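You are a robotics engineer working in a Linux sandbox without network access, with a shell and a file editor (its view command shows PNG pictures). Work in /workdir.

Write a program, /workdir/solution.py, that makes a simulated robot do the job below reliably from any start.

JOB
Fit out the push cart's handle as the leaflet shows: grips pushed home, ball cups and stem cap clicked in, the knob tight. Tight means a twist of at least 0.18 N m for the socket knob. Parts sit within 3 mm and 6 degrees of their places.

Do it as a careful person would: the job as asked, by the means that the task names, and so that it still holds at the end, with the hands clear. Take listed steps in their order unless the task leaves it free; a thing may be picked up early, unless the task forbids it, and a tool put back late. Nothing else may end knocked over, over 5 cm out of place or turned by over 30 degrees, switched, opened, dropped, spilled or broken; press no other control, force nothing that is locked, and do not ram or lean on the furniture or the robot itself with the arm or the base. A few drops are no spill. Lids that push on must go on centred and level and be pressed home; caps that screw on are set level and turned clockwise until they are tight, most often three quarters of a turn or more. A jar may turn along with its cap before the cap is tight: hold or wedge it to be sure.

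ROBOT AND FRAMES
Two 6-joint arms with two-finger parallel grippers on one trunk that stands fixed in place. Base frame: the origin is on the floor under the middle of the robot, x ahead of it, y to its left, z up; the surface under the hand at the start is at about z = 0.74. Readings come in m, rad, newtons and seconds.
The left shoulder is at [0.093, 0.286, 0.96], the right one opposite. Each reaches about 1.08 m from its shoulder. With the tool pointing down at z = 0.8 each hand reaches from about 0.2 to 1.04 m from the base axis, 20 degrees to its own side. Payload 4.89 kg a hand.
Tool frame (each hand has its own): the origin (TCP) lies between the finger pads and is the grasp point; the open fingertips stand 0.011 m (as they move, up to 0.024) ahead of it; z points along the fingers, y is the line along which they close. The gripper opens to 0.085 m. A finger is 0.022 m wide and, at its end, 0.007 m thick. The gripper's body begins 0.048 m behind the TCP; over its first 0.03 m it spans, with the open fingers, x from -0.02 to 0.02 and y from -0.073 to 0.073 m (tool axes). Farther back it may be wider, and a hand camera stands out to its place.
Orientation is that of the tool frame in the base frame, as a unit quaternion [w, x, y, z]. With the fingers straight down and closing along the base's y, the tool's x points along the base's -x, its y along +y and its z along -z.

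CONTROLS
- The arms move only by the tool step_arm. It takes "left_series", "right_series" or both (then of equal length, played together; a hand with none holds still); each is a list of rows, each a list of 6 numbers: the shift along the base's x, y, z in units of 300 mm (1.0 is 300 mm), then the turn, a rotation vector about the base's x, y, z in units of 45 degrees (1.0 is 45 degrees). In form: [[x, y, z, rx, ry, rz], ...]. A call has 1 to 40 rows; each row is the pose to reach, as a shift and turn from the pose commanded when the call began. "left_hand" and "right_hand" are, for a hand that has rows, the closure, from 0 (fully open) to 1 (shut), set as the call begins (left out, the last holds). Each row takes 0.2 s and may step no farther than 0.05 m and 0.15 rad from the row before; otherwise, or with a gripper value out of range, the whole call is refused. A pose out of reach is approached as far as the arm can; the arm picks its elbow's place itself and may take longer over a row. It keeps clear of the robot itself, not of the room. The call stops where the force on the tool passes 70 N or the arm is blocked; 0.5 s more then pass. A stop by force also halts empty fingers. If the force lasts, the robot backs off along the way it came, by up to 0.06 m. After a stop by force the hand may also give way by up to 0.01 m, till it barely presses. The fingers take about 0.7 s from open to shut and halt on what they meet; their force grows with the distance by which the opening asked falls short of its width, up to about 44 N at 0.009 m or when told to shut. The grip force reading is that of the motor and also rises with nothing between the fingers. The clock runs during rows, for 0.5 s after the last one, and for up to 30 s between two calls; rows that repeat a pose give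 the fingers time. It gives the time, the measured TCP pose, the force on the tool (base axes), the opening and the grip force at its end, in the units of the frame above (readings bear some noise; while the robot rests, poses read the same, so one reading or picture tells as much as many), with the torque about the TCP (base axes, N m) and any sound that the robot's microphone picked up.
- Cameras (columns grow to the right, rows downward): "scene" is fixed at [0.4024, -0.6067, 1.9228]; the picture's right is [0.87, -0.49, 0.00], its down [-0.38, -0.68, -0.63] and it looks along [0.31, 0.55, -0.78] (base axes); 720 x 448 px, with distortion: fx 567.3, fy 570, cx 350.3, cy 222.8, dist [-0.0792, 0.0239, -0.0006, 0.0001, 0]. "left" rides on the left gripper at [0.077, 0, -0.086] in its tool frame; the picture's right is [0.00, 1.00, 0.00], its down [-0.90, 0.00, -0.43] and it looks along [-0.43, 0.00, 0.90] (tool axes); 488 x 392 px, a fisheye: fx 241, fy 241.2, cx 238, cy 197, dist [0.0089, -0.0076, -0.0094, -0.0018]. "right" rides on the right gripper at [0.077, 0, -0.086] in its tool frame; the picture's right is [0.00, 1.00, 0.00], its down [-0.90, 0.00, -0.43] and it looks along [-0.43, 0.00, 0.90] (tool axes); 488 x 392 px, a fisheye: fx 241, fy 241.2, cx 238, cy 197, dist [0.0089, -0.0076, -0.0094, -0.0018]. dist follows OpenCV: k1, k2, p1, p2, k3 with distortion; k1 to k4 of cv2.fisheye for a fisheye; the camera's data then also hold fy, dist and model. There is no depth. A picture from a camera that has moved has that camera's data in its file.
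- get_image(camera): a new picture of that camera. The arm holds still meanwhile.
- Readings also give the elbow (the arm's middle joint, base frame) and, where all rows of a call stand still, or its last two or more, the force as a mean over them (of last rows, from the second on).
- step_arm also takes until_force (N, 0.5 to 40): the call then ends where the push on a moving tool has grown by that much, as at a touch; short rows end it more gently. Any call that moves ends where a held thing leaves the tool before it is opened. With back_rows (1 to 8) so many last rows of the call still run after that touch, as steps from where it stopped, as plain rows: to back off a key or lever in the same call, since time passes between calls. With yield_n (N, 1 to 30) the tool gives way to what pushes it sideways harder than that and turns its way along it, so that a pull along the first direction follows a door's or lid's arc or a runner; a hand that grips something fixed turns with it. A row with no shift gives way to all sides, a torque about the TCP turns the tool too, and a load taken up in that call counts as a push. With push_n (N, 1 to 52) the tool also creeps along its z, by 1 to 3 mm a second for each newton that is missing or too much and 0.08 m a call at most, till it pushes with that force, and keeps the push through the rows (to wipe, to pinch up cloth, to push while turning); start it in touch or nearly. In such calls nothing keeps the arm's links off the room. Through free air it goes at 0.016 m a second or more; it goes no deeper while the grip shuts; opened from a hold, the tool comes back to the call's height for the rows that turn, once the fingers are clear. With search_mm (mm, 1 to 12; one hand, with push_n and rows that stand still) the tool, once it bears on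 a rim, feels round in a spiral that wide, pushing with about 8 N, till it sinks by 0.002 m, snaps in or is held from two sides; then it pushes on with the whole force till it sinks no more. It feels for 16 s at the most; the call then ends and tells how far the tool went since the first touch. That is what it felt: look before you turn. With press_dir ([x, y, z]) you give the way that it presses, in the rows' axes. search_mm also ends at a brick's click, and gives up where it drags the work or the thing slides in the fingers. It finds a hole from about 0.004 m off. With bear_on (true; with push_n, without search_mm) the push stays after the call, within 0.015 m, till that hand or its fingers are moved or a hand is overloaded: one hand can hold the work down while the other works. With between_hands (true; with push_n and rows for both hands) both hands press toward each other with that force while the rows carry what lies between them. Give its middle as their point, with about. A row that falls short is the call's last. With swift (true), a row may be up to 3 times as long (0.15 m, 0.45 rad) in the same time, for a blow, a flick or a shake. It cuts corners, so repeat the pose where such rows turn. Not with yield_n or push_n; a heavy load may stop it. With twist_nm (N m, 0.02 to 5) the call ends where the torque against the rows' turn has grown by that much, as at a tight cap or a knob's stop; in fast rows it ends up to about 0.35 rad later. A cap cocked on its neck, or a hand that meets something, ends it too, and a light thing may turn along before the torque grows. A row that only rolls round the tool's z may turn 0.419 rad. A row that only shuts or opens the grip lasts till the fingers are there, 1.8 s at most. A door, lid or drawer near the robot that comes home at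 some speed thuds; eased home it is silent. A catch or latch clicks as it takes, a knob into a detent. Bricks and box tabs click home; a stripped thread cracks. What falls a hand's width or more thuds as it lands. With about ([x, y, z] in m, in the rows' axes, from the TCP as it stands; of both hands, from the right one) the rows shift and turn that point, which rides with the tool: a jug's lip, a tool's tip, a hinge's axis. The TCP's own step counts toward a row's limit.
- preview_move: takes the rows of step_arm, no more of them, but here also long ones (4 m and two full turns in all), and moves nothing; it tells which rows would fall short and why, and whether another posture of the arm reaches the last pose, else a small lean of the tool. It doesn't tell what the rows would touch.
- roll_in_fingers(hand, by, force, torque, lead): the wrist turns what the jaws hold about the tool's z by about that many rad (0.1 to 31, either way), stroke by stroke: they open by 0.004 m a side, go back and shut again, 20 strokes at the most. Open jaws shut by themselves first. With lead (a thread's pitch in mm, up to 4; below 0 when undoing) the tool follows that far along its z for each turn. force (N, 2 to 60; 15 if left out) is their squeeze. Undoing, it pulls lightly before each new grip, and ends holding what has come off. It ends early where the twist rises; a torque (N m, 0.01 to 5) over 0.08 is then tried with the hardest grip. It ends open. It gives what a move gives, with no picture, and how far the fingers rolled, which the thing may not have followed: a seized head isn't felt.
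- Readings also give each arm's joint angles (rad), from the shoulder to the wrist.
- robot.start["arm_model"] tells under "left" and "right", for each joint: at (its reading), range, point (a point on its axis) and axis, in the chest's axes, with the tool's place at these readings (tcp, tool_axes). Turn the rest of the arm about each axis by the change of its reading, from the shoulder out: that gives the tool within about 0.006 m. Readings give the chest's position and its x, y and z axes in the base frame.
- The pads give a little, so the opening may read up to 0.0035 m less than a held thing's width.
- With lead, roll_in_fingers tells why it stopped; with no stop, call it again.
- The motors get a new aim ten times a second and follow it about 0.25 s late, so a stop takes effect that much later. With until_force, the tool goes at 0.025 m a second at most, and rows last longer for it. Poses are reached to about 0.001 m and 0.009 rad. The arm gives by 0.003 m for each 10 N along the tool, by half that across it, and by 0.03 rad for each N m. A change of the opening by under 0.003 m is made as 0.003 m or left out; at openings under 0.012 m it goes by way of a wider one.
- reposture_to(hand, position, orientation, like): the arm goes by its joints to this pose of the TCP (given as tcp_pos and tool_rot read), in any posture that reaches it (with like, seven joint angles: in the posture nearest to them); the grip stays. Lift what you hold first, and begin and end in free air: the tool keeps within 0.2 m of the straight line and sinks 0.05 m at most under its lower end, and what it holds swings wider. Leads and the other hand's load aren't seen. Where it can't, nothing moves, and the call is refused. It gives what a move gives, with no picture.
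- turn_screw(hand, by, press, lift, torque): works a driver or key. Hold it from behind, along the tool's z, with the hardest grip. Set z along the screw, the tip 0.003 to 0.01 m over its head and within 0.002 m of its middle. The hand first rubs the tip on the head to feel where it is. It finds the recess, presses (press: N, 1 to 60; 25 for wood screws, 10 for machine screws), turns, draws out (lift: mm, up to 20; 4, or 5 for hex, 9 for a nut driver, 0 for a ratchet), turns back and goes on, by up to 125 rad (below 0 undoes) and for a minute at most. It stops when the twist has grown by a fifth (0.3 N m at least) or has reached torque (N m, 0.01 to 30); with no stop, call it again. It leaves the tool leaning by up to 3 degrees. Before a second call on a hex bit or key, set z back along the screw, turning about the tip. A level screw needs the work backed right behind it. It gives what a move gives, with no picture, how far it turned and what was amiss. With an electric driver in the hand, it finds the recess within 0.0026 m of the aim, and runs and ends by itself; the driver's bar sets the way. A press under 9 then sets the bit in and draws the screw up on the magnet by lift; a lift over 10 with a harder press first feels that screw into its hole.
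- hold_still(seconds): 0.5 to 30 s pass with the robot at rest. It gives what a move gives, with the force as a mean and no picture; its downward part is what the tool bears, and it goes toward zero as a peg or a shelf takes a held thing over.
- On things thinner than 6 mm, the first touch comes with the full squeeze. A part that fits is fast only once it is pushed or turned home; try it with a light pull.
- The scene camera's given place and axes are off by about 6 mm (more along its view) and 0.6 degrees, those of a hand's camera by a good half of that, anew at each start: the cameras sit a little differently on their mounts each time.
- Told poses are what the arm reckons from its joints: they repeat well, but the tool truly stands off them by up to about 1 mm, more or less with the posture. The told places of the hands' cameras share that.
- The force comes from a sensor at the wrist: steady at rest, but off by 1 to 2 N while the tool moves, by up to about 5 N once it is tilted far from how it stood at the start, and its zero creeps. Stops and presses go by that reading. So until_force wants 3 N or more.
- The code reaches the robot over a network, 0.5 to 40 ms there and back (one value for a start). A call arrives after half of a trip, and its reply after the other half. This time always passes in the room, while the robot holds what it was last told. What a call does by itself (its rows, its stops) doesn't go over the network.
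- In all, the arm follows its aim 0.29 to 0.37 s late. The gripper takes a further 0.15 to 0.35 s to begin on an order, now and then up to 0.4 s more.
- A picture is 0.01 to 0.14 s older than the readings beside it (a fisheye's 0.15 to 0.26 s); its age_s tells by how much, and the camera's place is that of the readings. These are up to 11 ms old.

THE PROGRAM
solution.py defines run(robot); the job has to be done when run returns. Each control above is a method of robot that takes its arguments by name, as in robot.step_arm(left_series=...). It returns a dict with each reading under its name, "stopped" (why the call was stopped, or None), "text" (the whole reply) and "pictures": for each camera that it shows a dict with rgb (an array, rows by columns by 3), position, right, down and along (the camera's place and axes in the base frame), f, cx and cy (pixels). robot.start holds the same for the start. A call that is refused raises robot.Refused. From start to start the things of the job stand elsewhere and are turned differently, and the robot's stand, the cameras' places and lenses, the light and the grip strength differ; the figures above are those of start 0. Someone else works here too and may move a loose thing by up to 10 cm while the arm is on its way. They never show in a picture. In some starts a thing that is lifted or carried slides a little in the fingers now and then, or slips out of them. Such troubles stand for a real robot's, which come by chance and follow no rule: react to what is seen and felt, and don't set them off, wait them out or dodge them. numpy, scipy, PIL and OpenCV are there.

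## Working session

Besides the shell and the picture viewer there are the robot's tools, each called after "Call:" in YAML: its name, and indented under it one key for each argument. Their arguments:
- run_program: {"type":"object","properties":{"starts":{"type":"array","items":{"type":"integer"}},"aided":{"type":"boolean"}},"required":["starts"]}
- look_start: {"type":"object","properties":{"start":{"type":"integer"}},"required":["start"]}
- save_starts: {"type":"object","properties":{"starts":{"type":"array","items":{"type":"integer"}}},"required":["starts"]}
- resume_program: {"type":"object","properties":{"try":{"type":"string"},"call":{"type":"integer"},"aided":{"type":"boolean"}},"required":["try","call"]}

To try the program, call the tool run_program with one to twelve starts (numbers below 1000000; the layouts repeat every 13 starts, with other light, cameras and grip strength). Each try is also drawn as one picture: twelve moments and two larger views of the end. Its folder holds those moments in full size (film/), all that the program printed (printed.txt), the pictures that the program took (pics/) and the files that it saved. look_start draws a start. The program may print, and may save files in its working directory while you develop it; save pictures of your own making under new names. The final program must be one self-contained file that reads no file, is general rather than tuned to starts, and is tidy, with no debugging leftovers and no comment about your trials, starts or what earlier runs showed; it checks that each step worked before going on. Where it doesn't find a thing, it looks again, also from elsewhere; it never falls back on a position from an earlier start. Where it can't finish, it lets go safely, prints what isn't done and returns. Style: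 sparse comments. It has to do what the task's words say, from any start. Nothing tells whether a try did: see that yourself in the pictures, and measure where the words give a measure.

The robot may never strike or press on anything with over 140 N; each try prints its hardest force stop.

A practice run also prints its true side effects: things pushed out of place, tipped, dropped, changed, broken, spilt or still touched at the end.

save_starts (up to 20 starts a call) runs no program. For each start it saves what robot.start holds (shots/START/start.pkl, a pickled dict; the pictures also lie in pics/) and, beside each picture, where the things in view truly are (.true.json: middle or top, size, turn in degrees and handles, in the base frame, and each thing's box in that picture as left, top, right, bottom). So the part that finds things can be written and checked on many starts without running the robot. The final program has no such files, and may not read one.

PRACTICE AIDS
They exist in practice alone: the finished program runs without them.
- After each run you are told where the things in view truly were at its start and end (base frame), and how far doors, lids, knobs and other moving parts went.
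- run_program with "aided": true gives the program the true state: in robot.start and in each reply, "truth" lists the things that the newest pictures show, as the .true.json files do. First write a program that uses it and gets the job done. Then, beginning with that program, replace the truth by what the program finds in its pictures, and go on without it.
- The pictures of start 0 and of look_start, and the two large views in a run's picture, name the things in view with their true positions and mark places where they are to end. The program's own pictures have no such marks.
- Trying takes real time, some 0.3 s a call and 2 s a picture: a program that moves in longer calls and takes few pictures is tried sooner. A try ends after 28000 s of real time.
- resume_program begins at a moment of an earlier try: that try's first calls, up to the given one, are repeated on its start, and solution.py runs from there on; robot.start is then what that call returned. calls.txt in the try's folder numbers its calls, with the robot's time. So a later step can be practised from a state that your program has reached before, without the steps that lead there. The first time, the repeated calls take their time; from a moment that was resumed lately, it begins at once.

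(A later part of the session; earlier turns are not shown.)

```bash
cd /workdir && cat p3_vision.py p4_finding.py
```

```text
# ---------------------------------------------------------------- vision

_TILT = np.arcsin(0.4301)
MOUNT = frame([0.0767, 0, -0.0862], np.array([[0, -np.cos(_TILT), -np.sin(_TILT)], [1, 0, 0],
                                              [0, -np.sin(_TILT), np.cos(_TILT)]]))
WOOD_TINT = np.array([0.17, -0.28])


def ramp(value, low, high):
    return np.clip((value - low) / (high - low), 0, 1)


def contour(world, piece, eye):
    """Those of a convex piece's points that form its outline as seen from the eye."""
    rays = world[piece] - eye
    ahead = unit(rays.mean(0))
    side = unit(np.cross(ahead, [0.6, 0.7, 0.1]))
    flat = rays @ np.c_[side, np.cross(ahead, side)] / np.maximum(rays @ ahead, 1e-3)[:, None]
    return piece[cv2.convexHull(flat.astype(np.float32), returnPoints=False)[:, 0]]


class Eye:
    """What is learnt about a hand's camera: how it sits on its mount, and its colour cast."""

    def __init__(self):
        self.seat = np.zeros(6)
        self.cast = None


class View:
    def __init__(self, picture, eye, opening):
        self.eye, self.opening = eye, opening
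        self.rgb = np.asarray(picture["rgb"], np.float32)
        self.focal = np.array([picture["f"], picture.get("fy", picture["f"])])
        self.centre = np.array([picture["cx"], picture["cy"]])
        self.lens = np.asarray(picture["dist"], float)
        axes = np.array([picture["right"], picture["down"], picture["along"]], float).T
        self.told = frame(picture["position"], Rotation.from_matrix(axes).as_matrix())
        self.tool = self.told @ inv(MOUNT)
        level = np.log(cv2.GaussianBlur(self.rgb, (0, 0), 0.7) + 6)
        self.light = level[..., 1]
        self.tint = level[..., [0, 2]] - level[..., 1:2]
        self.fingers = finger_shape(opening)
        self._maps, self._open = {}, None

    def camera(self, seat=None):
        return self.told @ nudged(np.eye(4), self.eye.seat if seat is None else seat)

    def project(self, points, camera=None):
        camera = self.camera() if camera is None else camera
        local = (np.asarray(points) - camera[:3, 3]) @ camera[:3, :3]
        off = np.hypot(local[..., 0], local[..., 1]) + 1e-12
        angle = np.arctan2(off, local[..., 2])
        square = np.minimum(angle, 1.25) ** 2
        k = self.lens
        bent = angle * (1 + square * (k[0] + square * (k[1] + square * (k[2] + square * k[3]))))
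        return local[..., :2] * (bent / off)[..., None] * self.focal + self.centre

    def sample(self, image, pixels, order=1):
        return map_coordinates(image, [pixels[..., 1], pixels[..., 0]], order=order, mode="nearest")

    def framed(self, pixels, margin=5):
        height, width = self.light.shape
        return ((pixels > margin) & (pixels < np.array([width, height]) - 1 - margin)).all(-1) \
            & (norm((pixels - self.centre) / self.focal, axis=-1) < 1.02)

    def cover(self, things, margin):
        """True where the picture shows one of the things, each a shape with its pose."""
        mask = np.zeros(self.light.shape, np.uint8)
        eye = self.camera()[:3, 3]
        for shape, pose in things:
            world = carry(pose, shape.points)
            for piece in shape.pieces:
                loop = world[contour(world, piece, eye)]
                edges = loop[:, None] + np.arange(6)[:, None] / 6 * (np.roll(loop, -1, 0) - loop)[:, None]
                cv2.fillPoly(mask, [(self.project(edges.reshape(-1, 3)) * 16).round().astype(np.int32)], 1, shift=4)
        return cv2.dilate(mask, np.ones((2 * margin + 1, 2 * margin + 1))) > 0

    def open_sight(self):
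        """1 where the picture shows the room, 0 where it shows the gripper or nothing."""
        if self._open is None:
            grid = np.dstack(np.meshgrid(np.arange(self.light.shape[1]), np.arange(self.light.shape[0])))
            self._open = (self.framed(grid, 1) & ~self.cover([(self.fingers, self.tool)], 3)).astype(np.float32)
        return self._open

    def visible(self, points, blockers):
        pixels = self.project(points)
        seen = self.framed(pixels) & (self.sample(self.open_sight(), pixels, 0) > 0)
        for shape, pose in blockers:
            seen &= ~shape.pierced(pose, self.camera()[:3, 3], points)
        return seen

    def filling(self, shape, pose, blockers=()):
        """The share of a thing that should be in sight, and how much of that has its colour."""
        points = carry(pose, shape.core)
        seen = self.visible(points, blockers)
        like = self.sample(self.likeness(shape.colour), self.project(points))
        return seen.mean(), like[seen].sum() / max(seen.sum(), 1)

    def learn_cast(self):
        seen = (self.open_sight() > 0) & (self.light > np.percentile(self.light, 50))
        tint = self.tint[seen]
        tint = tint[(tint[:, 0] - tint[:, 1] > 0.28) & (tint[:, 0] > 0)]
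        self.eye.cast = np.median(tint, 0) - WOOD_TINT

    def likeness(self, colour):
        """How much each pixel has a part's colour, from 0 to 1."""
        if colour not in self._maps:
            red, blue = np.moveaxis(self.tint - self.eye.cast, -1, 0)
            neutral = ramp(red - blue, 0.33, 0.15) * ramp(red - blue, -0.4, -0.25) * ramp(abs(red + blue), 0.5, 0.3)
            wood = ramp(abs(red - blue - 0.45), 0.22, 0.15) * ramp(abs(red + blue + 0.11), 0.25, 0.15) \
                * ramp(self.light, 2.8, 3.3)
            brighter = self.light - np.median(self.light[wood > 0.5]) if (wood > 0.5).any() else 0
            if colour == "wood":
                found = wood
            elif colour == "grey":
                found = neutral
            elif colour == "dark":
                found = np.maximum(neutral * ramp(brighter, 0.6, 0.35),
                                   ramp(brighter, -0.9, -1.5) * ramp(np.hypot(red, blue), 0.6, 0.4))
            elif colour == "white":
                found = ramp(red - blue, 0.40, 0.25) * ramp(abs(red + blue), 0.5, 0.3) * ramp(brighter, -0.1, 0.3)
            elif colour == "red":
                found = ramp(red, 0.22, 0.45) * ramp(red + 1.3 * blue, -0.05, 0.15)
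            elif colour == "green":
                found = ramp(-red, 0.0, 0.22) * ramp(-blue, 0.03, 0.2)
            elif colour == "blue":
                found = ramp(blue - red, 0.1, 0.38)
            elif colour == "orange":
                found = ramp(red - blue, 0.8, 1.1) * ramp(red + 0.35 * blue, 0.0, 0.12) * ramp(red + 1.1 * blue, 0.0, -0.15)
            else:
                found = ramp(-blue, 0.45, 0.8) * ramp(red + 0.3 * blue, 0.2, 0.08) * ramp(red, -0.1, 0.05)
            self._maps[colour] = found.astype(np.float32)
        return self._maps[colour]

    def bench_map(self, image, z, cell, low, high):
        """The image as seen from straight above, laid on the level plane z; rows run along x."""
        x, y = np.meshgrid(np.arange(low[0], high[0], cell), np.arange(low[1], high[1], cell), indexing="ij")
        pixels = self.project(np.dstack([x, y, np.full_like(x, z)])).astype(np.float32)
        return cv2.remap(image, pixels[..., 0], pixels[..., 1], cv2.INTER_LINEAR)


class Outline:
    """Points on the edges that a posed shape should show in a view, and the edge strength across each."""

    STEP = 0.25

    def __init__(self, view, shape, pose, blockers=(), spacing=2.5):
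        self.view, self.shape = view, shape
        eye = view.camera()[:3, 3]
        world = carry(pose, shape.points)
        loops = [(contour(world, piece, eye), k) for k, piece in enumerate(shape.pieces)]
        for rim in shape.rims:
            spokes = world[rim] - world[rim].mean(0)
            facing = unit(np.cross(spokes, np.roll(spokes, -1, 0)).sum(0))
            if facing @ unit(eye - world[rim].mean(0)) > 0.15:
                loops.append((rim, -1))
        pixels = view.project(world)
        columns = [self._walk(loop, pixels, spacing, owner) for loop, owner in loops]
        first, second, share, sense, owner = np.hstack([np.zeros((5, 0))] + columns)
        self.first, self.second, self.share = first.astype(int), second.astype(int), share[:, None]
        self.total = len(share)
        points = self.points(world)
        self.pixels = view.project(points)
        along = unit(view.project(points + 1e-3 * (world[self.second] - world[self.first])) - self.pixels)
        self.normals = sense[:, None] * np.c_[along[:, 1], -along[:, 0]]
        self.outer = owner >= 0
        short = 1 - 2 * MM / norm(points - eye, axis=1)
        keep = ~shape.pierced(pose, eye, points, np.where(self.outer, np.inf, short), owner)
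        self.total = keep.sum()
        keep &= view.framed(self.pixels)
        for other, place in list(blockers) + [(view.fingers, view.tool)]:
            keep &= ~other.pierced(place, eye, points, short)
        for name in ("first", "second", "share", "pixels", "normals", "outer"):
            setattr(self, name, getattr(self, name)[keep])

    @staticmethod
    def _walk(loop, pixels, spacing, owner):
        after = np.roll(loop, -1)
        a, b = pixels[loop], pixels[after]
        marks = np.r_[0, np.cumsum(norm(b - a, axis=1) + 1e-9)]
        count = int(np.clip(marks[-1] / spacing, 8, 200))
        place = np.interp((np.arange(count) + 0.5) / count * marks[-1], marks, np.arange(len(marks)))
        edge = place.astype(int)
        sense = np.sign((a[:, 0] * b[:, 1] - a[:, 1] * b[:, 0]).sum())
        return np.array([loop[edge], after[edge], place - edge, np.full(count, sense), np.full(count, owner)])

    def points(self, world):
        return world[self.first] * (1 - self.share) + world[self.second] * self.share

    def offsets(self, world, camera=None):
        return ((self.view.project(self.points(world), camera) - self.pixels) * self.normals).sum(1)

    def scan(self, reach):
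        self.span = np.arange(-reach - 3, reach + 3.01, self.STEP)
        line = self.pixels[:, None] + self.span[None, :, None] * self.normals[:, None]
        side = 0.7 * self.normals[:, None, ::-1] * [1, -1]
        profile = np.dstack([sum(self.view.sample(self.view.rgb[..., c], line + k * side) for k in (-1, 0, 1)) / 3
                             for c in range(3)])
        self.slope = norm(gaussian_filter1d(profile, 2.6, axis=1, order=1), axis=2) / self.STEP
        contrast = self.slope / (gaussian_filter1d(profile.mean(2), 6, axis=1) + 25)
        self.strength = contrast / (contrast + 0.12)
        self.merit = self.strength - 0.7 * gaussian_filter1d(self.strength, 8, axis=1)
        if self.shape.colour:
            like = self.view.sample(self.view.likeness(self.shape.colour), line)
            fall = -gaussian_filter1d(like, 5, axis=1, order=1) / self.STEP
            self.merit = self.merit + self.outer[:, None] * np.clip(fall, -0.1, 0.3)
        return self

    def merit_at(self, offsets):
        column = np.clip(np.round((offsets - self.span[0]) / self.STEP).astype(int), 0, len(self.span) - 1)
        return self.merit[np.arange(len(self.pixels)), column].sum(-1)

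    def snap(self, around, window):
        """The nearest clear edge to each point: its offset, and a weight that is 0 where there is none."""
        slope, rows = self.slope, np.arange(len(self.pixels))
        peak = np.zeros(slope.shape, bool)
        peak[:, 1:-1] = (slope[:, 1:-1] >= slope[:, :-2]) & (slope[:, 1:-1] > slope[:, 2:])
        away = (self.span - around[:, None]) / window
        worth = peak * self.strength * np.exp(-away ** 2) * (abs(away) < 1) * (self.strength > 0.2)
        best = np.clip(worth.argmax(1), 1, slope.shape[1] - 2)
        left, top, right = slope[rows, best - 1], slope[rows, best], slope[rows, best + 1]
        fine = np.clip((left - right) / (2 * (left - 2 * top + right) - 1e-9), -1, 1)
        return self.span[best] + fine * self.STEP, (worth[rows, best] > 0) * self.strength[rows, best]


def fit_pose(views, shape, pose, freedom, sweep=(), blockers=(), held=False):
    """Fits a pose to the views' edges. freedom lists steps (shift, turn) of one standard deviation each;
    sweep gives, for the first few, how many of them to search to either side. A held thing's pose and
    steps are in the tool's frame. Returns the pose and the share of the visible outline that was found."""
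    freedom = np.array(freedom, float)
    amount = np.zeros(len(freedom))

    def placed(view, x):
        moved = nudged(pose, x @ freedom)
        return view.tool @ moved if held else moved

    def offsets(lines, x):
        return [line.offsets(carry(placed(line.view, x), shape.points)) for line in lines]

    support = 0.0
    for width, window in ((np.array(sweep, float), 2.0), (np.array(sweep, float) / 5, 1.5), (np.zeros(0), 1.2)):
        lines = [Outline(view, shape, placed(view, amount), blockers) for view in views]
        lines = [line for line in lines if len(line.pixels) > 5]
        if sum(len(line.pixels) for line in lines) < 0.2 * sum(line.total for line in lines) or not lines:
            return pose, 0.0
        rates = [np.array(column).T * 10 for column in
                 zip(*[offsets(lines, amount + 0.1 * step) for step in np.eye(len(freedom))])]
        extent = np.array([max(np.percentile(abs(rate[:, k]), 90) for rate in rates) for k in range(len(width))]) * width
        for line in lines:
            line.scan(min(np.ceil(norm(extent)), 40) + 2)
        jump = np.zeros(len(freedom))
        if len(width):
            most = int(12000 ** (1 / len(width)) / 2)
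            grid = np.array(list(itertools.product(*[np.linspace(-w, w, 2 * int(np.clip(e / 0.7, 1, most)) + 1)
                                                     for w, e in zip(width, extent)])))
            merit = sum(line.merit_at(grid @ rate[:, :len(width)].T) for line, rate in zip(lines, rates))
            jump[:len(width)] = grid[merit.argmax()]
        marks = [line.snap(rate @ jump, window) for line, rate in zip(lines, rates)]
        target, weight = (np.concatenate(column) for column in zip(*marks))
        # One more unknown: blur makes a whole outline look a little too wide or too narrow.
        rate = np.c_[np.vstack(rates), 0.3 * np.concatenate([line.outer for line in lines])]
        jump = np.r_[jump, 0]
        loose = np.r_[1 / np.maximum(np.array(sweep, float), 1), np.ones(len(jump) - len(sweep))]
        for _ in range(6):
            trust = weight / (1 + ((rate @ jump - target) / 0.6) ** 2)
            jump = np.linalg.solve(rate.T @ (trust[:, None] * rate) + np.diag(loose ** 2),
                                   rate.T @ (trust * target) - loose ** 2 * np.r_[amount, 0])
        amount = amount + jump[:-1]
        support = np.mean((weight > 0) & (abs(rate @ jump - target) < 0.8))
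    return nudged(pose, amount @ freedom), support


def steps(pivot=(0, 0, 0), **sizes):
    """Steps for fit_pose by axis name: x, y, z in mm; rx, ry, rz in degrees about a pivot off the origin."""
    names = ["x", "y", "z", "rx", "ry", "rz"]
    rows = [np.eye(6)[names.index(name)] * size * (DEG if name[0] == "r" else MM) for name, size in sizes.items()]
    return [np.r_[row[:3] + np.cross(pivot, row[3:]), row[3:]] for row in rows]

# ---------------------------------------------------------------- finding things

AREA_LOW, AREA_HIGH = np.array([0.5, -0.5]), np.array([1.2, 0.75])


def evidence(views, colour, levels, cell, low, high, known=()):
    """For each level, a plan of the share of the views that show that colour there."""
    free = [view.open_sight() * ~view.cover(known, 2) for view in views]
    layers = [np.dstack([sight, sight * view.likeness(colour)]) for view, sight in zip(views, free)]
    sums = [sum(view.bench_map(layer, z, cell, low, high) for view, layer in zip(views, layers)) for z in levels]
    return [total[..., 1] / np.maximum(total[..., 0], 1) for total in sums]


def spot(views, shape, rest, period, known=(), low=AREA_LOW, high=AREA_HIGH, cell=2 * MM, most=6):
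    """Rough poses of a thing, turned about the vertical from its pose at rest, the likeliest first."""
    heights = carry(rest, shape.points[shape.pieces[0]])[:, 2]
    levels = heights.min() + np.array([0.5, 0.9]) * np.ptp(heights)
    half = int(norm(carry(rest, shape.points)[:, :2], axis=1).max() / cell) + 7
    plans = evidence(views, shape.colour, levels, cell, low - half * cell, high + half * cell, known)
    grid = np.indices((2 * half + 1, 2 * half + 1)).reshape(2, -1).T * cell - half * cell
    cuts = [shape.distances(rest, np.c_[grid, np.full(len(grid), z)]).reshape(2 * half + 1, -1) for z in levels]
    masks = [(ramp(cut, cell / 2, -cell / 2), ramp(abs(cut - 7 * MM), 5 * MM, 3 * MM)) for cut in cuts]
    kernels = [(inside / inside.sum() - around / around.sum()).astype(np.float32) for inside, around in masks]
    yaws = np.arange(0, period, min(3.0 / half, 12 * DEG)) if period else [0.0]
    spins = [cv2.getRotationMatrix2D((half, half), yaw / DEG, 1) for yaw in yaws]
    best, which = np.full(plans[0].shape, -1.0), np.zeros(plans[0].shape)
    for yaw, spin in zip(yaws, spins):
        score = sum(cv2.filter2D(plan, -1, cv2.warpAffine(kernel, spin, kernel.shape), borderType=cv2.BORDER_CONSTANT)
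                    for plan, kernel in zip(plans, kernels)) / 2
        which[score > best], best = yaw, np.maximum(best, score)
    best, which = best[half:-half, half:-half], which[half:-half, half:-half]
    peaks = np.argwhere((best == maximum_filter(best, 11)) & (best > 0.2))
    peaks = sorted(peaks, key=lambda peak: -best[tuple(peak)])[:most]
    return [(frame([*(low + peak * cell), 0], yaw=which[tuple(peak)]) @ rest, best[tuple(peak)]) for peak in peaks]


def turned_to_hook(views, pose, blockers):
    """The drink holder's pose, turned to where the views show its hook; and how clearly they do."""
    def merit(view, turned):
        line = Outline(view, HOOK, turned, blockers)
        free = norm((line.points(carry(turned, HOOK.points)) - turned[:3, 3])[:, :2], axis=1) > 40 * MM
        return line.scan(1).merit[free][:, abs(line.span) < 1.1].max(1).sum() / line.total if free.any() else 0.0

    poses = [pose @ frame(yaw=angle * DEG) for angle in range(0, 360, 4)]
    merits = [np.mean([merit(view, turned) for view in views]) for turned in poses]
    return poses[np.argmax(merits)], max(merits)


def refine(views, kind, pose, blockers, sweep=8):
    """Fits a loose part's pose to the nearest views that show it; also returns how well it fits, from 0 to 1."""
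    views = sorted((view for view in views if view.filling(kind.shape, pose, blockers)[0] > 0.4),
                   key=lambda view: norm(view.camera()[:3, 3] - pose[:3, 3]))[:3]
    if kind in PEGS and pose[2, 2] > 0.9:
        blockers = [*blockers, (SUNK, frame([*pose[:2, 3], BENCH]))]
    if not views:
        return pose, 0.0
    turns = {"rz": 1.0} if kind.period else {}
    leans = {"rx": 2.0, "ry": 2.0} if kind is TEES else {}
    freedom = steps(pose[:3, :3] @ kind.shape.middle, x=1, y=1, **turns, z=0.15, **leans)
    reach = (sweep, sweep) + ((30 if kind is KNOBS else sweep),) * len(turns)
    pose, support = fit_pose(views, kind.shape, pose, freedom, reach, blockers)
    if kind is HOLDERS:
        turned, merit = turned_to_hook(views, pose, blockers)
        if merit > 0.2:
            pose, support = fit_pose(views, kind.shape, turned, freedom, (1, 1, 3), blockers)
    coloured = np.median([view.filling(kind.shape, pose, blockers)[1] for view in views])
    return pose, support * max(coloured, ramp(support, 0.55, 0.95))


def find(views, kind, known, low, high, count=1):
    """The poses of up to count parts of a kind that stand between two corners and are none of the known things."""
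    rough = spot(views, kind.shape, frame((BENCH + kind.rest * MM) * UP), kind.period * DEG, known, low, high,
                 most=count + 5)
    fitted = [(*refine(views, kind, pose, known), score) for pose, score in rough]
    found = []
    for pose, quality, score in sorted(fitted, key=lambda entry: -entry[1] - entry[2]):
        if quality > 0.3 and quality + score > 0.8 and all(norm(pose[:3, 3] - other[:3, 3]) > 0.02 for other in found):
            found.append(pose)
    return found[:count]


def refit_held(view, kind, held, blockers):
    """A part's pose in the tool, which is kept close to held unless it has clearly slid; and how well it fits."""
    shape = sleeve(view.opening / (kind.width * MM)) if kind is GRIPS else kind.shape
    pivot = held[:3, :3] @ kind.hold * MM
    rest = {"rx": 0.5 if kind is TEES else 0.2, **({"rz": 0.3} if kind.period else {})}

    def fitted(start, sweep, **sizes):
        return fit_pose([view], shape, start, steps(pivot, **sizes, **rest), sweep, blockers, held=True)

    def settled(start):
        return fitted(start, (3,), y=0.5, x=0.25, z=0.12, ry=0.8 if kind is TEES else 0.1)

    best = settled(held)
    if kind in PEGS:
        ways = [UP, -UP, -view.tool[2, :3]]
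        rivals = [lambda: max((settled(shifted(held, way * far * MM)) for way in ways for far in range(3, 16, 2)),
                              key=lambda fit: fit[1])]
    else:
        rivals = [lambda: fitted(held, (15, 2), z=1, y=0.5, x=0.2, ry=0.1),
                  lambda: fitted(held, (11, 11, 9), x=1, z=1, ry=1.5, y=0.5)]
    for rival in rivals:
        if best[1] < 0.78:
            slid = rival()
            best = slid if slid[1] > best[1] + 0.14 else best
    return best


def rack_under(poses, margin, height):
    """The wooden block that a row of parts stands in."""
    first, last = max(itertools.combinations(poses, 2), key=lambda pair: norm(pair[0][:3, 3] - pair[1][:3, 3]))
    x, y = (last - first)[:2, 3] / MM
    return (Shape([slab(-margin, np.hypot(x, y) + margin, -margin, margin, 0, height)]),
            frame([*first[:2, 3], BENCH], yaw=np.arctan2(y, x)))


def spot_bench_corner(views):
    """Where the bench's near edge and its right end meet."""
    cell = 4 * MM
    wood = evidence(views, "wood", [BENCH], cell, AREA_LOW, AREA_HIGH)[0]
    rows, columns = wood.shape
    shares = (wood[:, columns // 6:-columns // 6].mean(1), wood[rows // 6:rows // 2].mean(0))
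    return AREA_LOW + cell * np.array([np.argmax(share > 0.55) for share in shares])


def spot_leaflet(views, known):
    """What to keep out of: the space behind the foot of the leaflet, which leans back."""
    cell, low = 4 * MM, np.array([0.9, AREA_LOW[1]])
    paper = (evidence(views, "white", [BENCH], cell, low, AREA_HIGH, known)[0] > 0.7).astype(np.uint8)
    patches = cv2.findContours(paper, cv2.RETR_EXTERNAL, cv2.CHAIN_APPROX_SIMPLE)[0]
    feet = [(cv2.convexHull(patch)[:, 0, ::-1] * cell + low) / MM for patch in patches if cv2.contourArea(patch) > 150]
    feet = [np.c_[foot, np.zeros(len(foot))] for foot in feet]
    return [(Shape([np.vstack([foot, foot + [150, 0, 300], foot + [300, 0, 0]])]), frame(BENCH * UP)) for foot in feet]


def calibrate(views, guess):
    """Finds the camera's seat and the console's pose together, from one hand's views of the console."""
    eye = views[0].eye
    spread = np.r_[[3 * MM] * 3, [0.4 * DEG] * 3, 0.05, 0.05, 0.7 * MM, 0.001, 0.001, 0.2]
    freedom = steps(x=1, y=1, rz=0.3, z=3, rx=0.4, ry=0.4)
    alone = [fit_pose([view], CONSOLE, guess, freedom, (18, 18, 12)) for view in views]
    good = [(view, pose) for view, (pose, support) in zip(views, alone) if support > 0.35]
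    if len(good) < 3:
        return None, np.inf
    views, poses = zip(*good)
    state = np.r_[eye.seat, np.zeros(6)] / spread
    for window in (1.5, 2.0, 1.2):
        lines = [Outline(view, CONSOLE, pose, spacing=2).scan(2) for view, pose in zip(views, poses)]
        marks = [line.snap(np.zeros(len(line.pixels)), window) for line in lines]

        def misfit(x):
            world = carry(nudged(guess, (x * spread)[6:]), CONSOLE.points)
            return np.concatenate([(line.offsets(world, line.view.camera((x * spread)[:6])) - target)
                                   * np.sqrt(weight) * np.where(line.outer, 0.4, 1.0)
                                   for line, (target, weight) in zip(lines, marks)] + [x])

        state = least_squares(misfit, state, loss="soft_l1", f_scale=0.4, max_nfev=15).x
        eye.seat = (state * spread)[:6]
        poses = [nudged(guess, (state * spread)[6:])] * len(views)
    errors = misfit(state)[:-12]
    return poses[0], np.median(abs(errors[errors != 0]))
```

```bash
cd /workdir && cat p5_hands.py p6_plan.py hooks.py build.py dev.py ov.py slides.py t30.py
```

```text
# ---------------------------------------------------------------- the arms

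DOWN = np.diag([-1.0, 1.0, -1.0])
OPEN = 0.085
GIVE = 0.6 * MM          # per newton


class Trouble(Exception):
    """A step did not go as planned."""


def pointing(yaw, pitch=0.0):
    """Tool axes with the fingers down, closing across the heading yaw and swung toward it by pitch."""
    return turn(yaw * UP) @ turn([0, -pitch, 0]) @ DOWN


class Hand:
    def __init__(self, rig, side):
        self.rig, self.side = rig, side
        self.sign = 1 if side == "left" else -1
        self.base = np.array(rig.reply["chest position"]) + rig.reply["arm_model"][side]["point"][0]
        self.home = frame([0.62, 0.42 * self.sign + 0.04, 1.0], pointing(0))
        self.eye = Eye()
        self.bias = np.zeros(6)
        self.part = self.held = None

    def reading(self, name):
        return np.array(self.rig.reply[f"{self.side}_{name}"], float)

    @property
    def told(self):
        return frame(self.reading("tcp_pos"), Rotation.from_quat(np.roll(self.reading("tool_rot"), -1)).as_matrix())

    @property
    def tool(self):
        return nudged(self.told, self.bias)

    @property
    def width(self):
        return float(self.reading("gripper_width"))

    def look(self):
        reply = self.rig.call("get_image", camera=self.side)
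        view = View(reply["pictures"][self.side], self.eye, self.width)
        self.bias = between(self.told, view.tool)
        if self.eye.cast is None:
            view.learn_cast()
        return view

    def posture(self, pose):
        """For a tool pose: the arm's heading, its stretch from shoulder to wrist, and the wrist's roll and fold."""
        wrist = pose[:3, 3] - 0.242 * pose[:3, 2] - self.base
        bearing = np.arctan2(wrist[1], wrist[0]) + self.sign * np.arcsin(0.134 / max(norm(wrist[:2]), 0.134))
        ahead, side = heading(bearing), heading(bearing + np.pi / 2)
        link = unit(np.cross(pose[:3, 2], side))
        wrist = wrist - 0.1 * link
        roll = np.arctan2(-pose[:3, 0] @ np.cross(link, pose[:3, 2]), -pose[:3, 0] @ link)
        return bearing, np.hypot(wrist @ ahead, wrist[2]), roll, abs(pose[:3, 2] @ side)

    def reaches(self, pose):
        _, stretch, roll, fold = self.posture(pose)
        return 0.25 < stretch < 0.806 and abs(roll) < 2.8 and fold < 0.9

    def _spread(self, pose):
        """A pose as position, lean from straight down, and yaw counted the way that the wrist can turn."""
        lean = swing(-UP, pose[:3, 2])
        bearing, _, roll, _ = self.posture(pose)
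        yaw = yaw_of(turn(-lean) @ pose[:3, :3] @ DOWN)
        return np.r_[pose[:3, 3], lean, bearing + roll + wrap(yaw - bearing - roll)]

    def line(self, start, end, stride):
        """Poses from start, which is left out, to end."""
        a, b = self._spread(start), self._spread(end)
        count = int(max(norm(b[:3] - a[:3]) / stride, (norm(b[3:6] - a[3:6]) + abs(b[6] - a[6])) / 0.135)) + 1
        return [frame(row[:3], turn(row[3:6]) @ pointing(row[6])) for row in np.linspace(a, b, count + 1)[1:]]

    def order(self, poses, opening=None, start=None):
        start = self.tool if start is None else start
        rows = [(between(start, pose) / np.repeat([0.3, np.pi / 4], 3)).tolist() for pose in poses]
        order = {f"{self.side}_series": rows}
        if opening is not None:
            order[f"{self.side}_hand"] = float(np.clip(1 - opening / OPEN, 0, 1))
        return order

    def play(self, poses, opening=None, start=None, **options):
        """Runs through the poses, a row each; returns why the arm was stopped, if it was.
        Rows count from the last aim; where the tool is held away from that, give it as start."""
        start = self.tool if start is None else start
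        while poses:
            count = min([40, len(poses)] + [k for k, pose in enumerate(poses) if norm(between(start, pose)[3:]) > 2.6])
            stopped = self.rig.call("step_arm", **self.order(poses[:count], opening, start), **options)["stopped"]
            if stopped and "left the tool" in stopped:
                raise Trouble("the part left the fingers")
            if stopped:
                return stopped
            start, poses = poses[count - 1], poses[count:]
        return None

    def move(self, *goals, opening=None, stride=0.04, rest=0):
        """Goes through free air by way of the goals."""
        poses, last = [], self.tool
        for goal in goals:
            if norm(between(last, goal)) > 1e-5:
                poses += poses[-1:] + self.line(last, goal, stride)
            last = goal
        stopped = self.play((poses or [last]) + [last] * rest, opening)
        miss = between(self.tool, last)
        if stopped or norm(miss[:3]) > 0.015 or norm(miss[3:]) > 0.1:
            raise Trouble(f"the {self.side} arm did not arrive: {stopped or 'it fell short'}")

    def feel(self, goal, force, stride=5 * MM):
        """Goes to the goal, or until it touches; returns whether it did touch."""
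        return bool(self.play(self.line(self.tool, goal, stride), until_force=force))

    def push(self, way, force, far=0.0):
        """Pushes until the force is met, at most far and as much as the arm gives; returns whether it was met."""
        return self.feel(shifted(self.tool, way * (far + (force + 4) * GIVE)), force, 3 * MM)

    def search(self, way, radius_mm):
        self.play([self.tool] * 2, push_n=10, press_dir=way.tolist(), search_mm=radius_mm)
        self.push(way, 4, 5 * MM)

    def jaws(self, opening):
        self.play([self.tool], opening)


class Rig:
    def __init__(self, robot):
        self.robot, self.reply = robot, robot.start
        self.hands = [Hand(self, "left"), Hand(self, "right")]
        self.snaps = 0

    def call(self, name, **arguments):
        try:
            self.reply = {**self.reply, **getattr(self.robot, name)(**arguments)}
        except self.robot.Refused as refusal:
            raise Trouble(f"{name} was refused: {refusal}") from refusal
        self.snaps += any(line.startswith("heard") and "snap" in line for line in self.reply["text"].splitlines())
        return self.reply

    def move_both(self, goals):
        lines = [hand.line(hand.tool, goal, 0.04) for hand, goal in zip(self.hands, goals)]
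        count = max(map(len, lines)) + 2
        lines = [[hand.tool] + line + line[-1:] * (count - len(line)) for hand, line in zip(self.hands, lines)]
        for k in range(0, count, 20):
            orders = [hand.order(line[k + 1:k + 21], OPEN, line[k]) for hand, line in zip(self.hands, lines)]
            if self.call("step_arm", **orders[0], **orders[1])["stopped"]:
                raise Trouble(f"the arms were stopped: {self.reply['stopped']}")


# ---------------------------------------------------------------- planning

ROOMY, TIGHT = 7 * MM, 1.5 * MM


@dataclass(eq=False)
class Part:
    kind: Kind
    pose: np.ndarray
    seated: bool = False


@dataclass
class Plan:
    hand: Hand
    grasp: np.ndarray        # the tool in the part's frame
    spin: np.ndarray         # relabels the part's pose by one of its symmetries
    goal: np.ndarray
    opening: float
    room: float
    cost: float


def clearance(points, poses, things, limit=0.015):
    """The least gap between the points, carried by each of the poses, and the things."""
    least = limit
    extent = norm(points, axis=1).max()
    for pose in poses:
        world = carry(pose, points)
        low, high = world.min(0) - limit, world.max(0) + limit
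        for shape, place in things:
            middle = carry(place, shape.middle)
            if norm(middle - np.clip(middle, low, high)) < shape.radius:
                least = min(least, shape.distances(place, world, limit).min())
    return least


def hand_room(poses, opening, things):
    points = hand_points(round(opening / MM))
    floor = min(carry(pose, points)[:, 2].min() for pose in poses) - BENCH
    return min(clearance(points, poses, things), floor + ROOMY - TIGHT)


def hidden(shape, pose, tool, things):
    """The share of a shape that the things hide from the camera of a hand."""
    points, eye = carry(pose, shape.core[::4]), (tool @ MOUNT)[:3, 3]
    return np.any([other.pierced(place, eye, points) for other, place in things], 0).mean()


def raised(pose, *heights):
    return [shifted(pose, height * MM * UP) for height in heights]


def spins(period):
    return [frame(yaw=angle * DEG) for angle in range(0, 360, period or 15)]


def grasps(kind, pitches):
    """The tool's poses in a part's frame, each with a cost."""
    ahead = finger_joints(kind.width * MM)[1]
    for pitch, across, around, along in itertools.product(pitches, kind.across, kind.around, kind.along):
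        axes = pointing(across * DEG, pitch * DEG)
        beyond = (kind.hold[2] - kind.tip - 11 * abs(np.sin(pitch * DEG))) / np.cos(pitch * DEG)
        point = np.add(kind.hold, [along, 0, 0]) + (beyond - ahead) * axes[:, 2]
        cost = abs(pitch) / 30 + 0.05 * kind.around.index(around) + 0.3 * kind.along.index(along)
        yield frame(yaw=around * DEG) @ frame(point * MM, axes), cost + 0.6 * abs(np.cos(across * DEG)) * (kind is SOCKETS)


def way_out(kind, seat):
    return -seat[:3, 0] if kind is GRIPS else UP


def lane(kind, seat):
    """A part's poses on its way into its seat."""
    return [shifted(seat, way_out(kind, seat) * out * MM) for out in np.arange(0, kind.entry + 22, 14)]


def best_of(hand, options, room_of):
    """Of triples of a cost, a label and a tool pose, the one that the hand reaches most easily and with room."""
    ranked = []
    for cost, label, pose in options:
        if all(map(hand.reaches, raised(pose, 0, 70))):
            _, stretch, roll, _ = hand.posture(pose)
            ranked.append((cost + 0.25 * abs(roll) + 10 * max(stretch - 0.76, 0), label, pose))
    best = (np.inf, None, -np.inf)
    for cost, label, pose in sorted(ranked, key=lambda entry: entry[0]):
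        if cost < best[0]:
            room = room_of(label, pose)
            cost += 300 * max(ROOMY - room, 0)
            if room > TIGHT and cost < best[0]:
                best = (cost, label, room)
    return best


def plan_move(hands, part, goals, things, seating):
    """The best way to take a part to a goal, which is given for each hand; None if there is none."""
    kind, best = part.kind, None
    width = kind.width * MM
    upstanding = [(shape, pose) for shape, pose in things if shape.colour]
    pitches = (0,) if seating and kind is KNOBS else kind.pitches
    turns = [(0.5 * kind.keyed * abs(wrap(yaw_of(spin), (kind.period or 1) * DEG)), spin) for spin in spins(0)]
    turns = turns[:1] if seating and kind.keyed else turns
    for grasp, cost in sorted(grasps(kind, pitches), key=lambda entry: entry[1]):
        for hand in hands:
            if best and best.cost <= cost:
                return best

            def room_to_take(label, pose):
                room = hand_room(raised(pose, 0, 12, 25, 45), label[1], things) - (label[1] < width + 0.01) * MM
                return min(room, 2 * TIGHT) if hidden(kind.shape, part.pose, *raised(pose, 35), upstanding) > 0.3 else room

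            def room_to_put(goal, pose):
                route = [place @ grasp for place in lane(kind, goal)] if seating else [pose]
                return hand_room(route + raised(route[-1], 20, 45) + raised(pose, 20), width + 6 * MM, things)

            takes = [(0, (spin, width + spare * MM), part.pose @ spin @ grasp)
                     for spin in spins(kind.period) for spare in (16, 8)]
            take_cost, take, take_room = best_of(hand, takes, room_to_take)
            if take is None:
                continue
            puts = [(extra, goals[hand] @ spin, goals[hand] @ spin @ grasp) for extra, spin in turns]
            put_cost, goal, _ = best_of(hand, puts, room_to_put)
            total = cost + take_cost + put_cost
            if goal is not None and (best is None or total < best.cost):
                best = Plan(hand, grasp, take[0], goal, take[1], take_room, total)
    return best


def crowding(part, plan, others, gap):
    """The other parts that come within gap of the hand or the part as it is taken and seated."""
    kind, route = part.kind, lane(part.kind, plan.goal)
    sweeps = [(hand_points(round(plan.opening / MM)), raised(part.pose @ plan.spin @ plan.grasp, 0, 12, 25, 45)),
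              (hand_points(round(kind.width + 6)), [pose @ plan.grasp for pose in route]),
              (kind.shape.skin(4 * MM), route)]
    return [other for other in others
            if any(clearance(points, poses, [(other.kind.shape, other.pose)]) < gap for points, poses in sweeps)]


def way_clear(part, tool, opening, things):
    """The level shift that draws a part out from under whatever overhangs it."""
    skin = part.kind.shape.skin(4 * MM)
    needed = min(clearance(skin, [part.pose], things) - 0.5 * MM, TIGHT)

    def overhead(shift):
        return clearance(skin, raised(shifted(part.pose, shift), 6, 14, 22, 32, 45), things)

    if overhead(np.zeros(3)) > needed:
        return np.zeros(3)
    for far, angle in itertools.product(range(10, 91, 10), range(0, 360, 20)):
        path = [heading(angle * DEG) * gone * MM + 2 * MM * UP for gone in range(5, far + 1, 5)]
        if overhead(path[-1]) > 4 * MM and clearance(skin, [shifted(part.pose, gone) for gone in path], things) > needed \
                and hand_room([shifted(tool, gone) for gone in path], opening, things) > TIGHT:
            return path[-1]
    return np.zeros(3)


def stroke_start(hand, seat, grasp, things):
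    """The knob's pose from which a clockwise stroke of one lobe leaves the fingers the most room."""
    poses = [seat @ frame(yaw=-angle * DEG) for angle in range(0, 360, 6)]
    rooms = [hand_room([pose @ grasp], (KNOBS.width + 8) * MM, things) - 0.001 * abs(hand.posture(pose @ grasp)[2])
             if hand.reaches(pose @ grasp) else -1 for pose in poses]
    return poses[np.argmax([np.roll(rooms, -k)[:13].min() for k in range(len(poses))])]


# ---- development hooks
import pickle, time, os, traceback
np.set_printoptions(precision=2,suppress=True,linewidth=170)
_n=[0]; _LOG=open('log.txt','w',buffering=1); _VIEWS=[]; _NOTES=[]
def _p(*a): print(*a,file=_LOG)
def log(*a): _p('   >',*[np.round(x,4).tolist() if isinstance(x,np.ndarray) and abs(x).max()<2 and x.size==3 else x for x in a])
_call=Rig.call
_KNOWN=('tcp_pos','tool_rot','ft_force','wrist_torque','gripper_width','finger_force','joint angles','elbow','chest','time_s','joints allow','mean force')
def _logged(self,name,**a):
    r=_call(self,name,**a); _n[0]+=1
    if name=='get_image':
        _p(_n[0],'look',a['camera'])
        _VIEWS.append(dict(r['pictures'][a['camera']],cam=a['camera'],tag=str(_n[0]),w=r[a['camera']+'_gripper_width'],truth=r.get('truth')))
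        return r
    h='left' if 'left_series' in a or a.get('hand')=='left' else 'right'
    o={k:(np.round(v,2).tolist() if not isinstance(v,str) else v) for k,v in a.items() if 'series' not in k and k!='press_dir'}
    _p(_n[0],h[0],len(a.get(h+'_series',[])),str(o or '').replace("'",""),'t',r['time_s'],r[h+'_tcp_pos'],'F',r[h+'_ft_force'],'M',r[h+'_wrist_torque'],'w',r[h+'_gripper_width'],r[h+'_finger_force'])
    for l in r['text'].split('\n'):
        if not any(x in l.split(':')[0] for x in _KNOWN): _p('   |',l.replace("the force on the tool changed by as much as was asked; the commanded pose now lies on the row's line, as far along as the tool got",'touch').replace('; the commanded pose is now the measured one','')[:200])
    return r
Rig.call=_logged
def _true(kind,at):
    c=[t for t in (_VIEWS[-1]['truth'] or []) if kind.name.split()[-1] in t['name']] if _VIEWS else []
    return min(c,key=lambda t:norm(np.array(t['centre'])-at)) if c else None
def note(what,hand,part=None):
    part=part or hand.part; k=part.kind
    _NOTES.append(dict(what=what,n=_n[0],kind=k.name,side=hand.side,tool=hand.tool,held=hand.held.copy(),pose=part.pose.copy(),w=hand.width))
    if what=='aim':
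        m=carry(hand.tool@hand.held,k.shape.middle); t=_true(k,m)
        if t and norm(t['centre']-m)<.04: log('TRUE slide',np.round((np.array(t['centre'])-m)@hand.tool[:3,:3]*1e3),'tilt',t['tilt'],'pitch',round(np.degrees(np.arccos(-hand.tool[2,2]))))
    if what=='done':
        t=_true(k,carry(part.pose,k.shape.middle))
        if t: log('TRUE',t['centre'],t['yaw'],t['tilt'])
def show(v,items,tag,k=2):
    im=cv2.resize(np.ascontiguousarray(v.rgb[:,:,::-1]),None,fx=k,fy=k,interpolation=cv2.INTER_CUBIC)
    im=(255*(np.clip(im,0,255)/255)**.7).astype(np.uint8)
    for shape,pose in items:
        L=Outline(v,shape,pose,spacing=3)
        for q,o in zip(L.pixels,L.outer):
            q=((q+.5)*k-.5).round().astype(int); im[q[1]:q[1]+2,q[0]:q[0]+2]=(255,0,255) if o else (0,255,255)
    cv2.imwrite(f'd{_n[0]:03d}_{tag}.jpg',im[::-1,::-1])
def _dump(job):
    st=dict(parts=[(p.kind.name,p.pose,p.seated) for p in job.parts],fixtures=[([s.points[i]/MM for i in s.pieces],p) for s,p in job.fixtures],
        console=[job.console[h] for h in job.hands],eyes=[(h.eye.seat,h.eye.cast,h.bias,h.base) for h in job.hands],corner=job.corner,n=_n[0])
    pickle.dump(st,open(f'state{_n[0]:03d}.pkl','wb'))
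    _save()
def _save():
    for v in _VIEWS: v['rgb']=np.asarray(v['rgb'],np.uint8)
    pickle.dump(_VIEWS,open('views.pkl','wb')); pickle.dump(_NOTES,open('notes.pkl','wb'))
def finish(job): _dump(job); _p('END',_n[0])
def restore(Job,robot,st):
    if 'arm_model' not in robot.start: robot.start['arm_model']={s:{'point':[[.06,y,0]]} for s,y in (('left',.42),('right',-.42))}
    job=Job(robot); K={k.name:k for k in STEPS}
    job.parts=[Part(K[n],p,s) for n,p,s in st['parts']]; job.fixtures=[(Shape(a),p) for a,p in st['fixtures']]; job.corner=st['corner']
    for h,c,e in zip(job.hands,st['console'],st['eyes']): job.console[h]=c; h.eye.seat,h.eye.cast,h.bias,h.base=e
    return job
def begin(Job,robot):
    if RESUME is None:
        job=Job(robot); job.survey(); _dump(job); _p('STATE',_n[0],'survey'); return job
    st=pickle.loads(RESUME); _n[0]=st['n']
    return restore(Job,robot,st)
def wanted(job,kind,seat):
    if ONLY and not any(o in kind.name for o in ONLY): return False
    g=job.console[job.hands[0]]@seat
    if any(p.kind is kind and p.seated and norm(p.pose[:2,3]-g[:2,3])<.012 for p in job.parts): return False
    _dump(job); _p('STATE',_n[0],kind.name); return True
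_run=run
def run(robot):
    try: _run(robot)
    except Exception:
        _p(traceback.format_exc()); _save(); raise
import sys
# usage: build.py [only,kinds|-] [state.pkl]
src=''.join(open(f'/workdir/{f}.py').read() for f in ('p1_geometry','p2_models','p3_vision','p4_finding','p5_hands','p6_plan','p7_job','hooks'))
only=sys.argv[1].split(',') if len(sys.argv)>1 and sys.argv[1]!='-' else []
src+=f"ONLY={only!r}\nRESUME={open(sys.argv[2],'rb').read() if len(sys.argv)>2 else None!r}\n"
open('/workdir/solution.py','w').write(src)
import pickle,json,sys,time
for f in ('p1_geometry','p2_models','p3_vision','p4_finding','p5_hands','p6_plan','p7_job'): exec(compile(open(f'/workdir/{f}.py').read(),f,'exec'))
np.set_printoptions(precision=4,suppress=True,linewidth=190)
def load(run,eyes=None):
    eyes=eyes or {'left':Eye(),'right':Eye()}
    out=[]
    for p in pickle.load(open(f'/workdir/runs/{run}/views.pkl','rb')):
        if p['cam']=='scene': out.append(None); continue
        v=View(p,eyes[p['cam']],p.get('w',0.0852)); v.p=p; v.hand=p['cam']; v.tag=p['tag']; out.append(v)
    return out,eyes
def draw(v,items=(),box=None,k=3,gam=0.6,flip=True,pad=25,size=None):
    im=cv2.resize(np.ascontiguousarray(v.rgb[:,:,::-1]),None,fx=k,fy=k,interpolation=cv2.INTER_CUBIC)
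    im=(255*(np.clip(im,0,255)/255)**gam).astype(np.uint8); allp=[]
    for shape,pose in items:
        L=Outline(v,shape,pose,spacing=max(1.5,7/k)); allp.append(L.pixels)
        for q,o in zip(L.pixels,L.outer):
            q=((q+.5)*k-.5).round().astype(int); im[q[1]:q[1]+2,q[0]:q[0]+2]=(255,0,255) if o else (0,255,255)
    if size is not None:
        c=np.vstack(allp); c=(c.min(0)+c.max(0))/2 if len(c) else np.array([244,196]); c=np.clip(c,np.array(size)/2,[488,392]-np.array(size)/2); a=(c-np.array(size)/2).astype(int); box=(*a,*(a+size))
    if box is not None: im=im[int(box[1]*k):int(box[1]*k)+int((box[3]-box[1])*k),int(box[0]*k):int(box[0]*k)+int((box[2]-box[0])*k)]
    return np.ascontiguousarray(im[::-1,::-1]) if flip else im
def sheet(ims,n,name='v/a.png'):
    H=max(i.shape[0] for i in ims); W=max(i.shape[1] for i in ims)
    ims=[np.pad(i,((0,H-i.shape[0]),(0,W-i.shape[1]),(0,0))) for i in ims]
    ims+=[ims[0]*0]*(-len(ims)%n)
    cv2.imwrite('/workdir/'+name,np.vstack([np.hstack(ims[i:i+n]) for i in range(0,len(ims),n)]))
def fitdims(groups,make,d0,windows=(4,3,2,1.5,1.2),prior=1.0):
    """groups: list of (views,pose,freedom,held); make(**dims)->(pieces,rims)"""
    names=list(d0); x0=np.r_[[d0[k] for k in names],np.zeros(sum(len(g[2]) for g in groups))]; x=x0.copy(); nd=len(names)
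    def poses(x):
        o=nd; P=[]
        for g in groups:
            n=len(g[2]); P.append(nudged(g[1],x[o:o+n]@np.array(g[2]).reshape(n,6))); o+=n
        return P
    def pts(x):
        a,b=make(**dict(zip(names,x[:nd]))); return np.vstack(list(a)+list(b))*MM
    for w in windows:
        sh=Shape(*make(**dict(zip(names,x[:nd])))); L=[]
        for gi,(g,P) in enumerate(zip(groups,poses(x))):
            for v in g[0]:
                l=Outline(v,sh,v.tool@P if g[3] else P)
                if len(l.pixels)>3: l.scan(np.ceil(w)); L.append((gi,l,*l.snap(np.zeros(len(l.pixels)),w)))
        def res(x):
            p=pts(x); P=poses(x)
            return np.r_[np.concatenate([(l.offsets(carry(l.view.tool@P[gi] if groups[gi][3] else P[gi],p))-t)*np.sqrt(wt) for gi,l,t,wt in L]),(x-x0)*prior*0.3]
        x=least_squares(res,x,loss='soft_l1',f_scale=max(.3,w/5),diff_step=None,max_nfev=8,x_scale=1.0).x
    r=res(x); print({k:round(float(a),2) for k,a in zip(names,x)},'med',np.median(abs(r[r!=0])).round(2))
    return Shape(*make(**dict(zip(names,x[:nd])))),poses(x)
import glob
class R:
    def __init__(s,run):
        s.run=run=run.replace('_','_start'); s.dir=f'/workdir/runs/{run}'
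        s.states=[pickle.load(open(f,'rb')) for f in sorted(glob.glob(s.dir+'/state*.pkl'))]
        st=s.states[0]; s.eyes={'left':Eye(),'right':Eye()}
        for e,d in zip(s.eyes.values(),st['eyes']): e.seat,e.cast=d[:2]
        s.raw={int(p['tag']):p for p in pickle.load(open(s.dir+'/views.pkl','rb'))}
        s.notes=pickle.load(open(s.dir+'/notes.pkl','rb')); s.console=dict(zip(('left','right'),st['console'])); s._v={}
    def view(s,n):
        if n not in s._v:
            p=s.raw[n]; v=View(p,s.eyes[p['cam']],p['w']); v.p=p; v.hand=p['cam']; v.tag=n; s._v[n]=v
        return s._v[n]
    def survey(s): return [s.view(n) for n in s.raw if n<=23]
    def state(s,n): return [t for t in s.states if t['n']<=max(n,s.states[0]['n'])][-1]
    def things(s,n,side='left',skip=None):
        st=s.state(n); K={k.name:k for k in STEPS}
        return [(sh,s.console[side]) for sh in (CONSOLE,BOARD,STUDS)]+[(Shape(a),p) for a,p in st['fixtures']]+[(K[k].shape,p) for k,p,_ in st['parts'] if skip is None or not skip(k,p)]
    def truth(s,n,name): return [t for t in s.raw[n]['truth'] or [] if name in t['name']]
import sys,cv2,glob,numpy as np
# ov.py run:call[,call..] ...   tiles the overlays
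ims=[]
crop=True
for a in sys.argv[1:]:
    if a=='full': crop=False; continue
    r,c=a.split(':')
    for n in c.split(','):
        for f in sorted(glob.glob(f'/workdir/runs/{r.replace("_","_start")}/d{int(n):03d}_*.jpg')):
            im=cv2.imread(f)
            im=im[90:590,238:738] if crop else cv2.resize(im,None,fx=.62,fy=.62,interpolation=cv2.INTER_AREA)
            im=np.ascontiguousarray(im); cv2.putText(im,r+' '+f.split('/')[-1][1:-4],(4,16),0,.55,(0,255,0),2); ims.append(im)
n=3 if len(ims)>4 or len(ims)==3 else 2
ims+=[ims[0]*0]*(-len(ims)%n)
cv2.imwrite('/workdir/v/a.png',np.vstack([np.hstack(ims[i:i+n]) for i in range(0,len(ims),n)]))
import re,glob,sys,numpy as np
np.set_printoptions(precision=1,suppress=True)
def vec(l): return np.array(l[l.index('[')+1:l.index(']')].replace(',',' ').split(),float)
tot=0
for d in sorted(sum([glob.glob(f'/workdir/runs/{r}_start*') for r in sys.argv[1:]],[])):
    L=open(d+'/log.txt').read().split('\n'); kind=None; held=None;n=None
    for l in L:
        m=re.match(r'^(\d+) ',l)
        if m: n=m.group(1)
        if '=====' in l: kind=l.split('=====')[1][:16]
        if l.startswith('   > held'): held=l[10:]; tot+=1
        if 'TRUE slide' in l:
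            v=vec(l); h=vec(held); sup=float(held.split(']')[1])
            if abs(v).max()>1.5 or abs(h[:3]).max()>1.6 or sup<0.55: print(d[14:],n,kind,'fit',h[:3],np.round(h[3:]/17.45),sup,'| true',v,l[l.index(']')+1:])
        if 'left the tool' in l: print(d[14:],n,kind,'DROP')
print(tot)
# offline dry run of the planning logic: parts are teleported
exec(open('dev.py').read())
import types,glob
H=open('hooks.py').read(); exec(H[H.index('def restore'):H.index('def begin')])
def log(*a): print('   >',*a,flush=True)
def dry(st,tag):
    start=pickle.load(open('shots/0/start.pkl','rb'))
    job=restore(Job,types.SimpleNamespace(start=start),st)
    def take(part,plan):
        plan.hand.cur=part
        if part.kind not in RACKED:
            s=way_clear(part,part.pose@plan.spin@plan.grasp,part.kind.width*MM,job.things(but=[part]))
            if s.any(): print('      draw',part.kind.name,s)
    def set_down(hand,goal): hand.cur.pose=goal
    def seat(part,plan):
        part.pose=plan.goal; part.seated=True
        if part.kind is KNOBS:
            th=job.things(but=[part]); g=stroke_start(plan.hand,plan.goal,plan.grasp,th)
            print('      stroke room',[round(1e3*hand_room([g@frame(yaw=-a*DEG)@plan.grasp],.0396,th),1) for a in range(0,73,12)],round(yaw_of(g@plan.grasp@frame(axes=DOWN))/DEG))
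    job.take,job.set_down,job.seat=take,set_down,seat
    global log
    def log(*a):
        if a[0]!='=====' or a[3]<4: print('   >',*a,flush=True)
    t=time.time(); print('##',tag,len(job.parts))
    job.persist(job.free_hemmed)
    for kind in STEPS:
        for s in kind.seats: job.persist(job.advance,kind,s)
    print('   time',round(time.time()-t),'unseated',[p.kind.name for p in job.parts if not p.seated])
if __name__=='__main__':
  base=pickle.load(open('runs/008_start3/state023.pkl','rb'))
  for a in sys.argv[1:]:
    if a[0]=='w':
        w=pickle.load(open(f'v/world{a[1:]}.pkl','rb')); print({k:type(v) for k,v in w.items()} if isinstance(w,dict) else [type(x) for x in w]); 
    else: dry(pickle.load(open(sorted(glob.glob(f'runs/{a.replace("_","_start")}/state*.pkl'))[0],'rb')),a)
```

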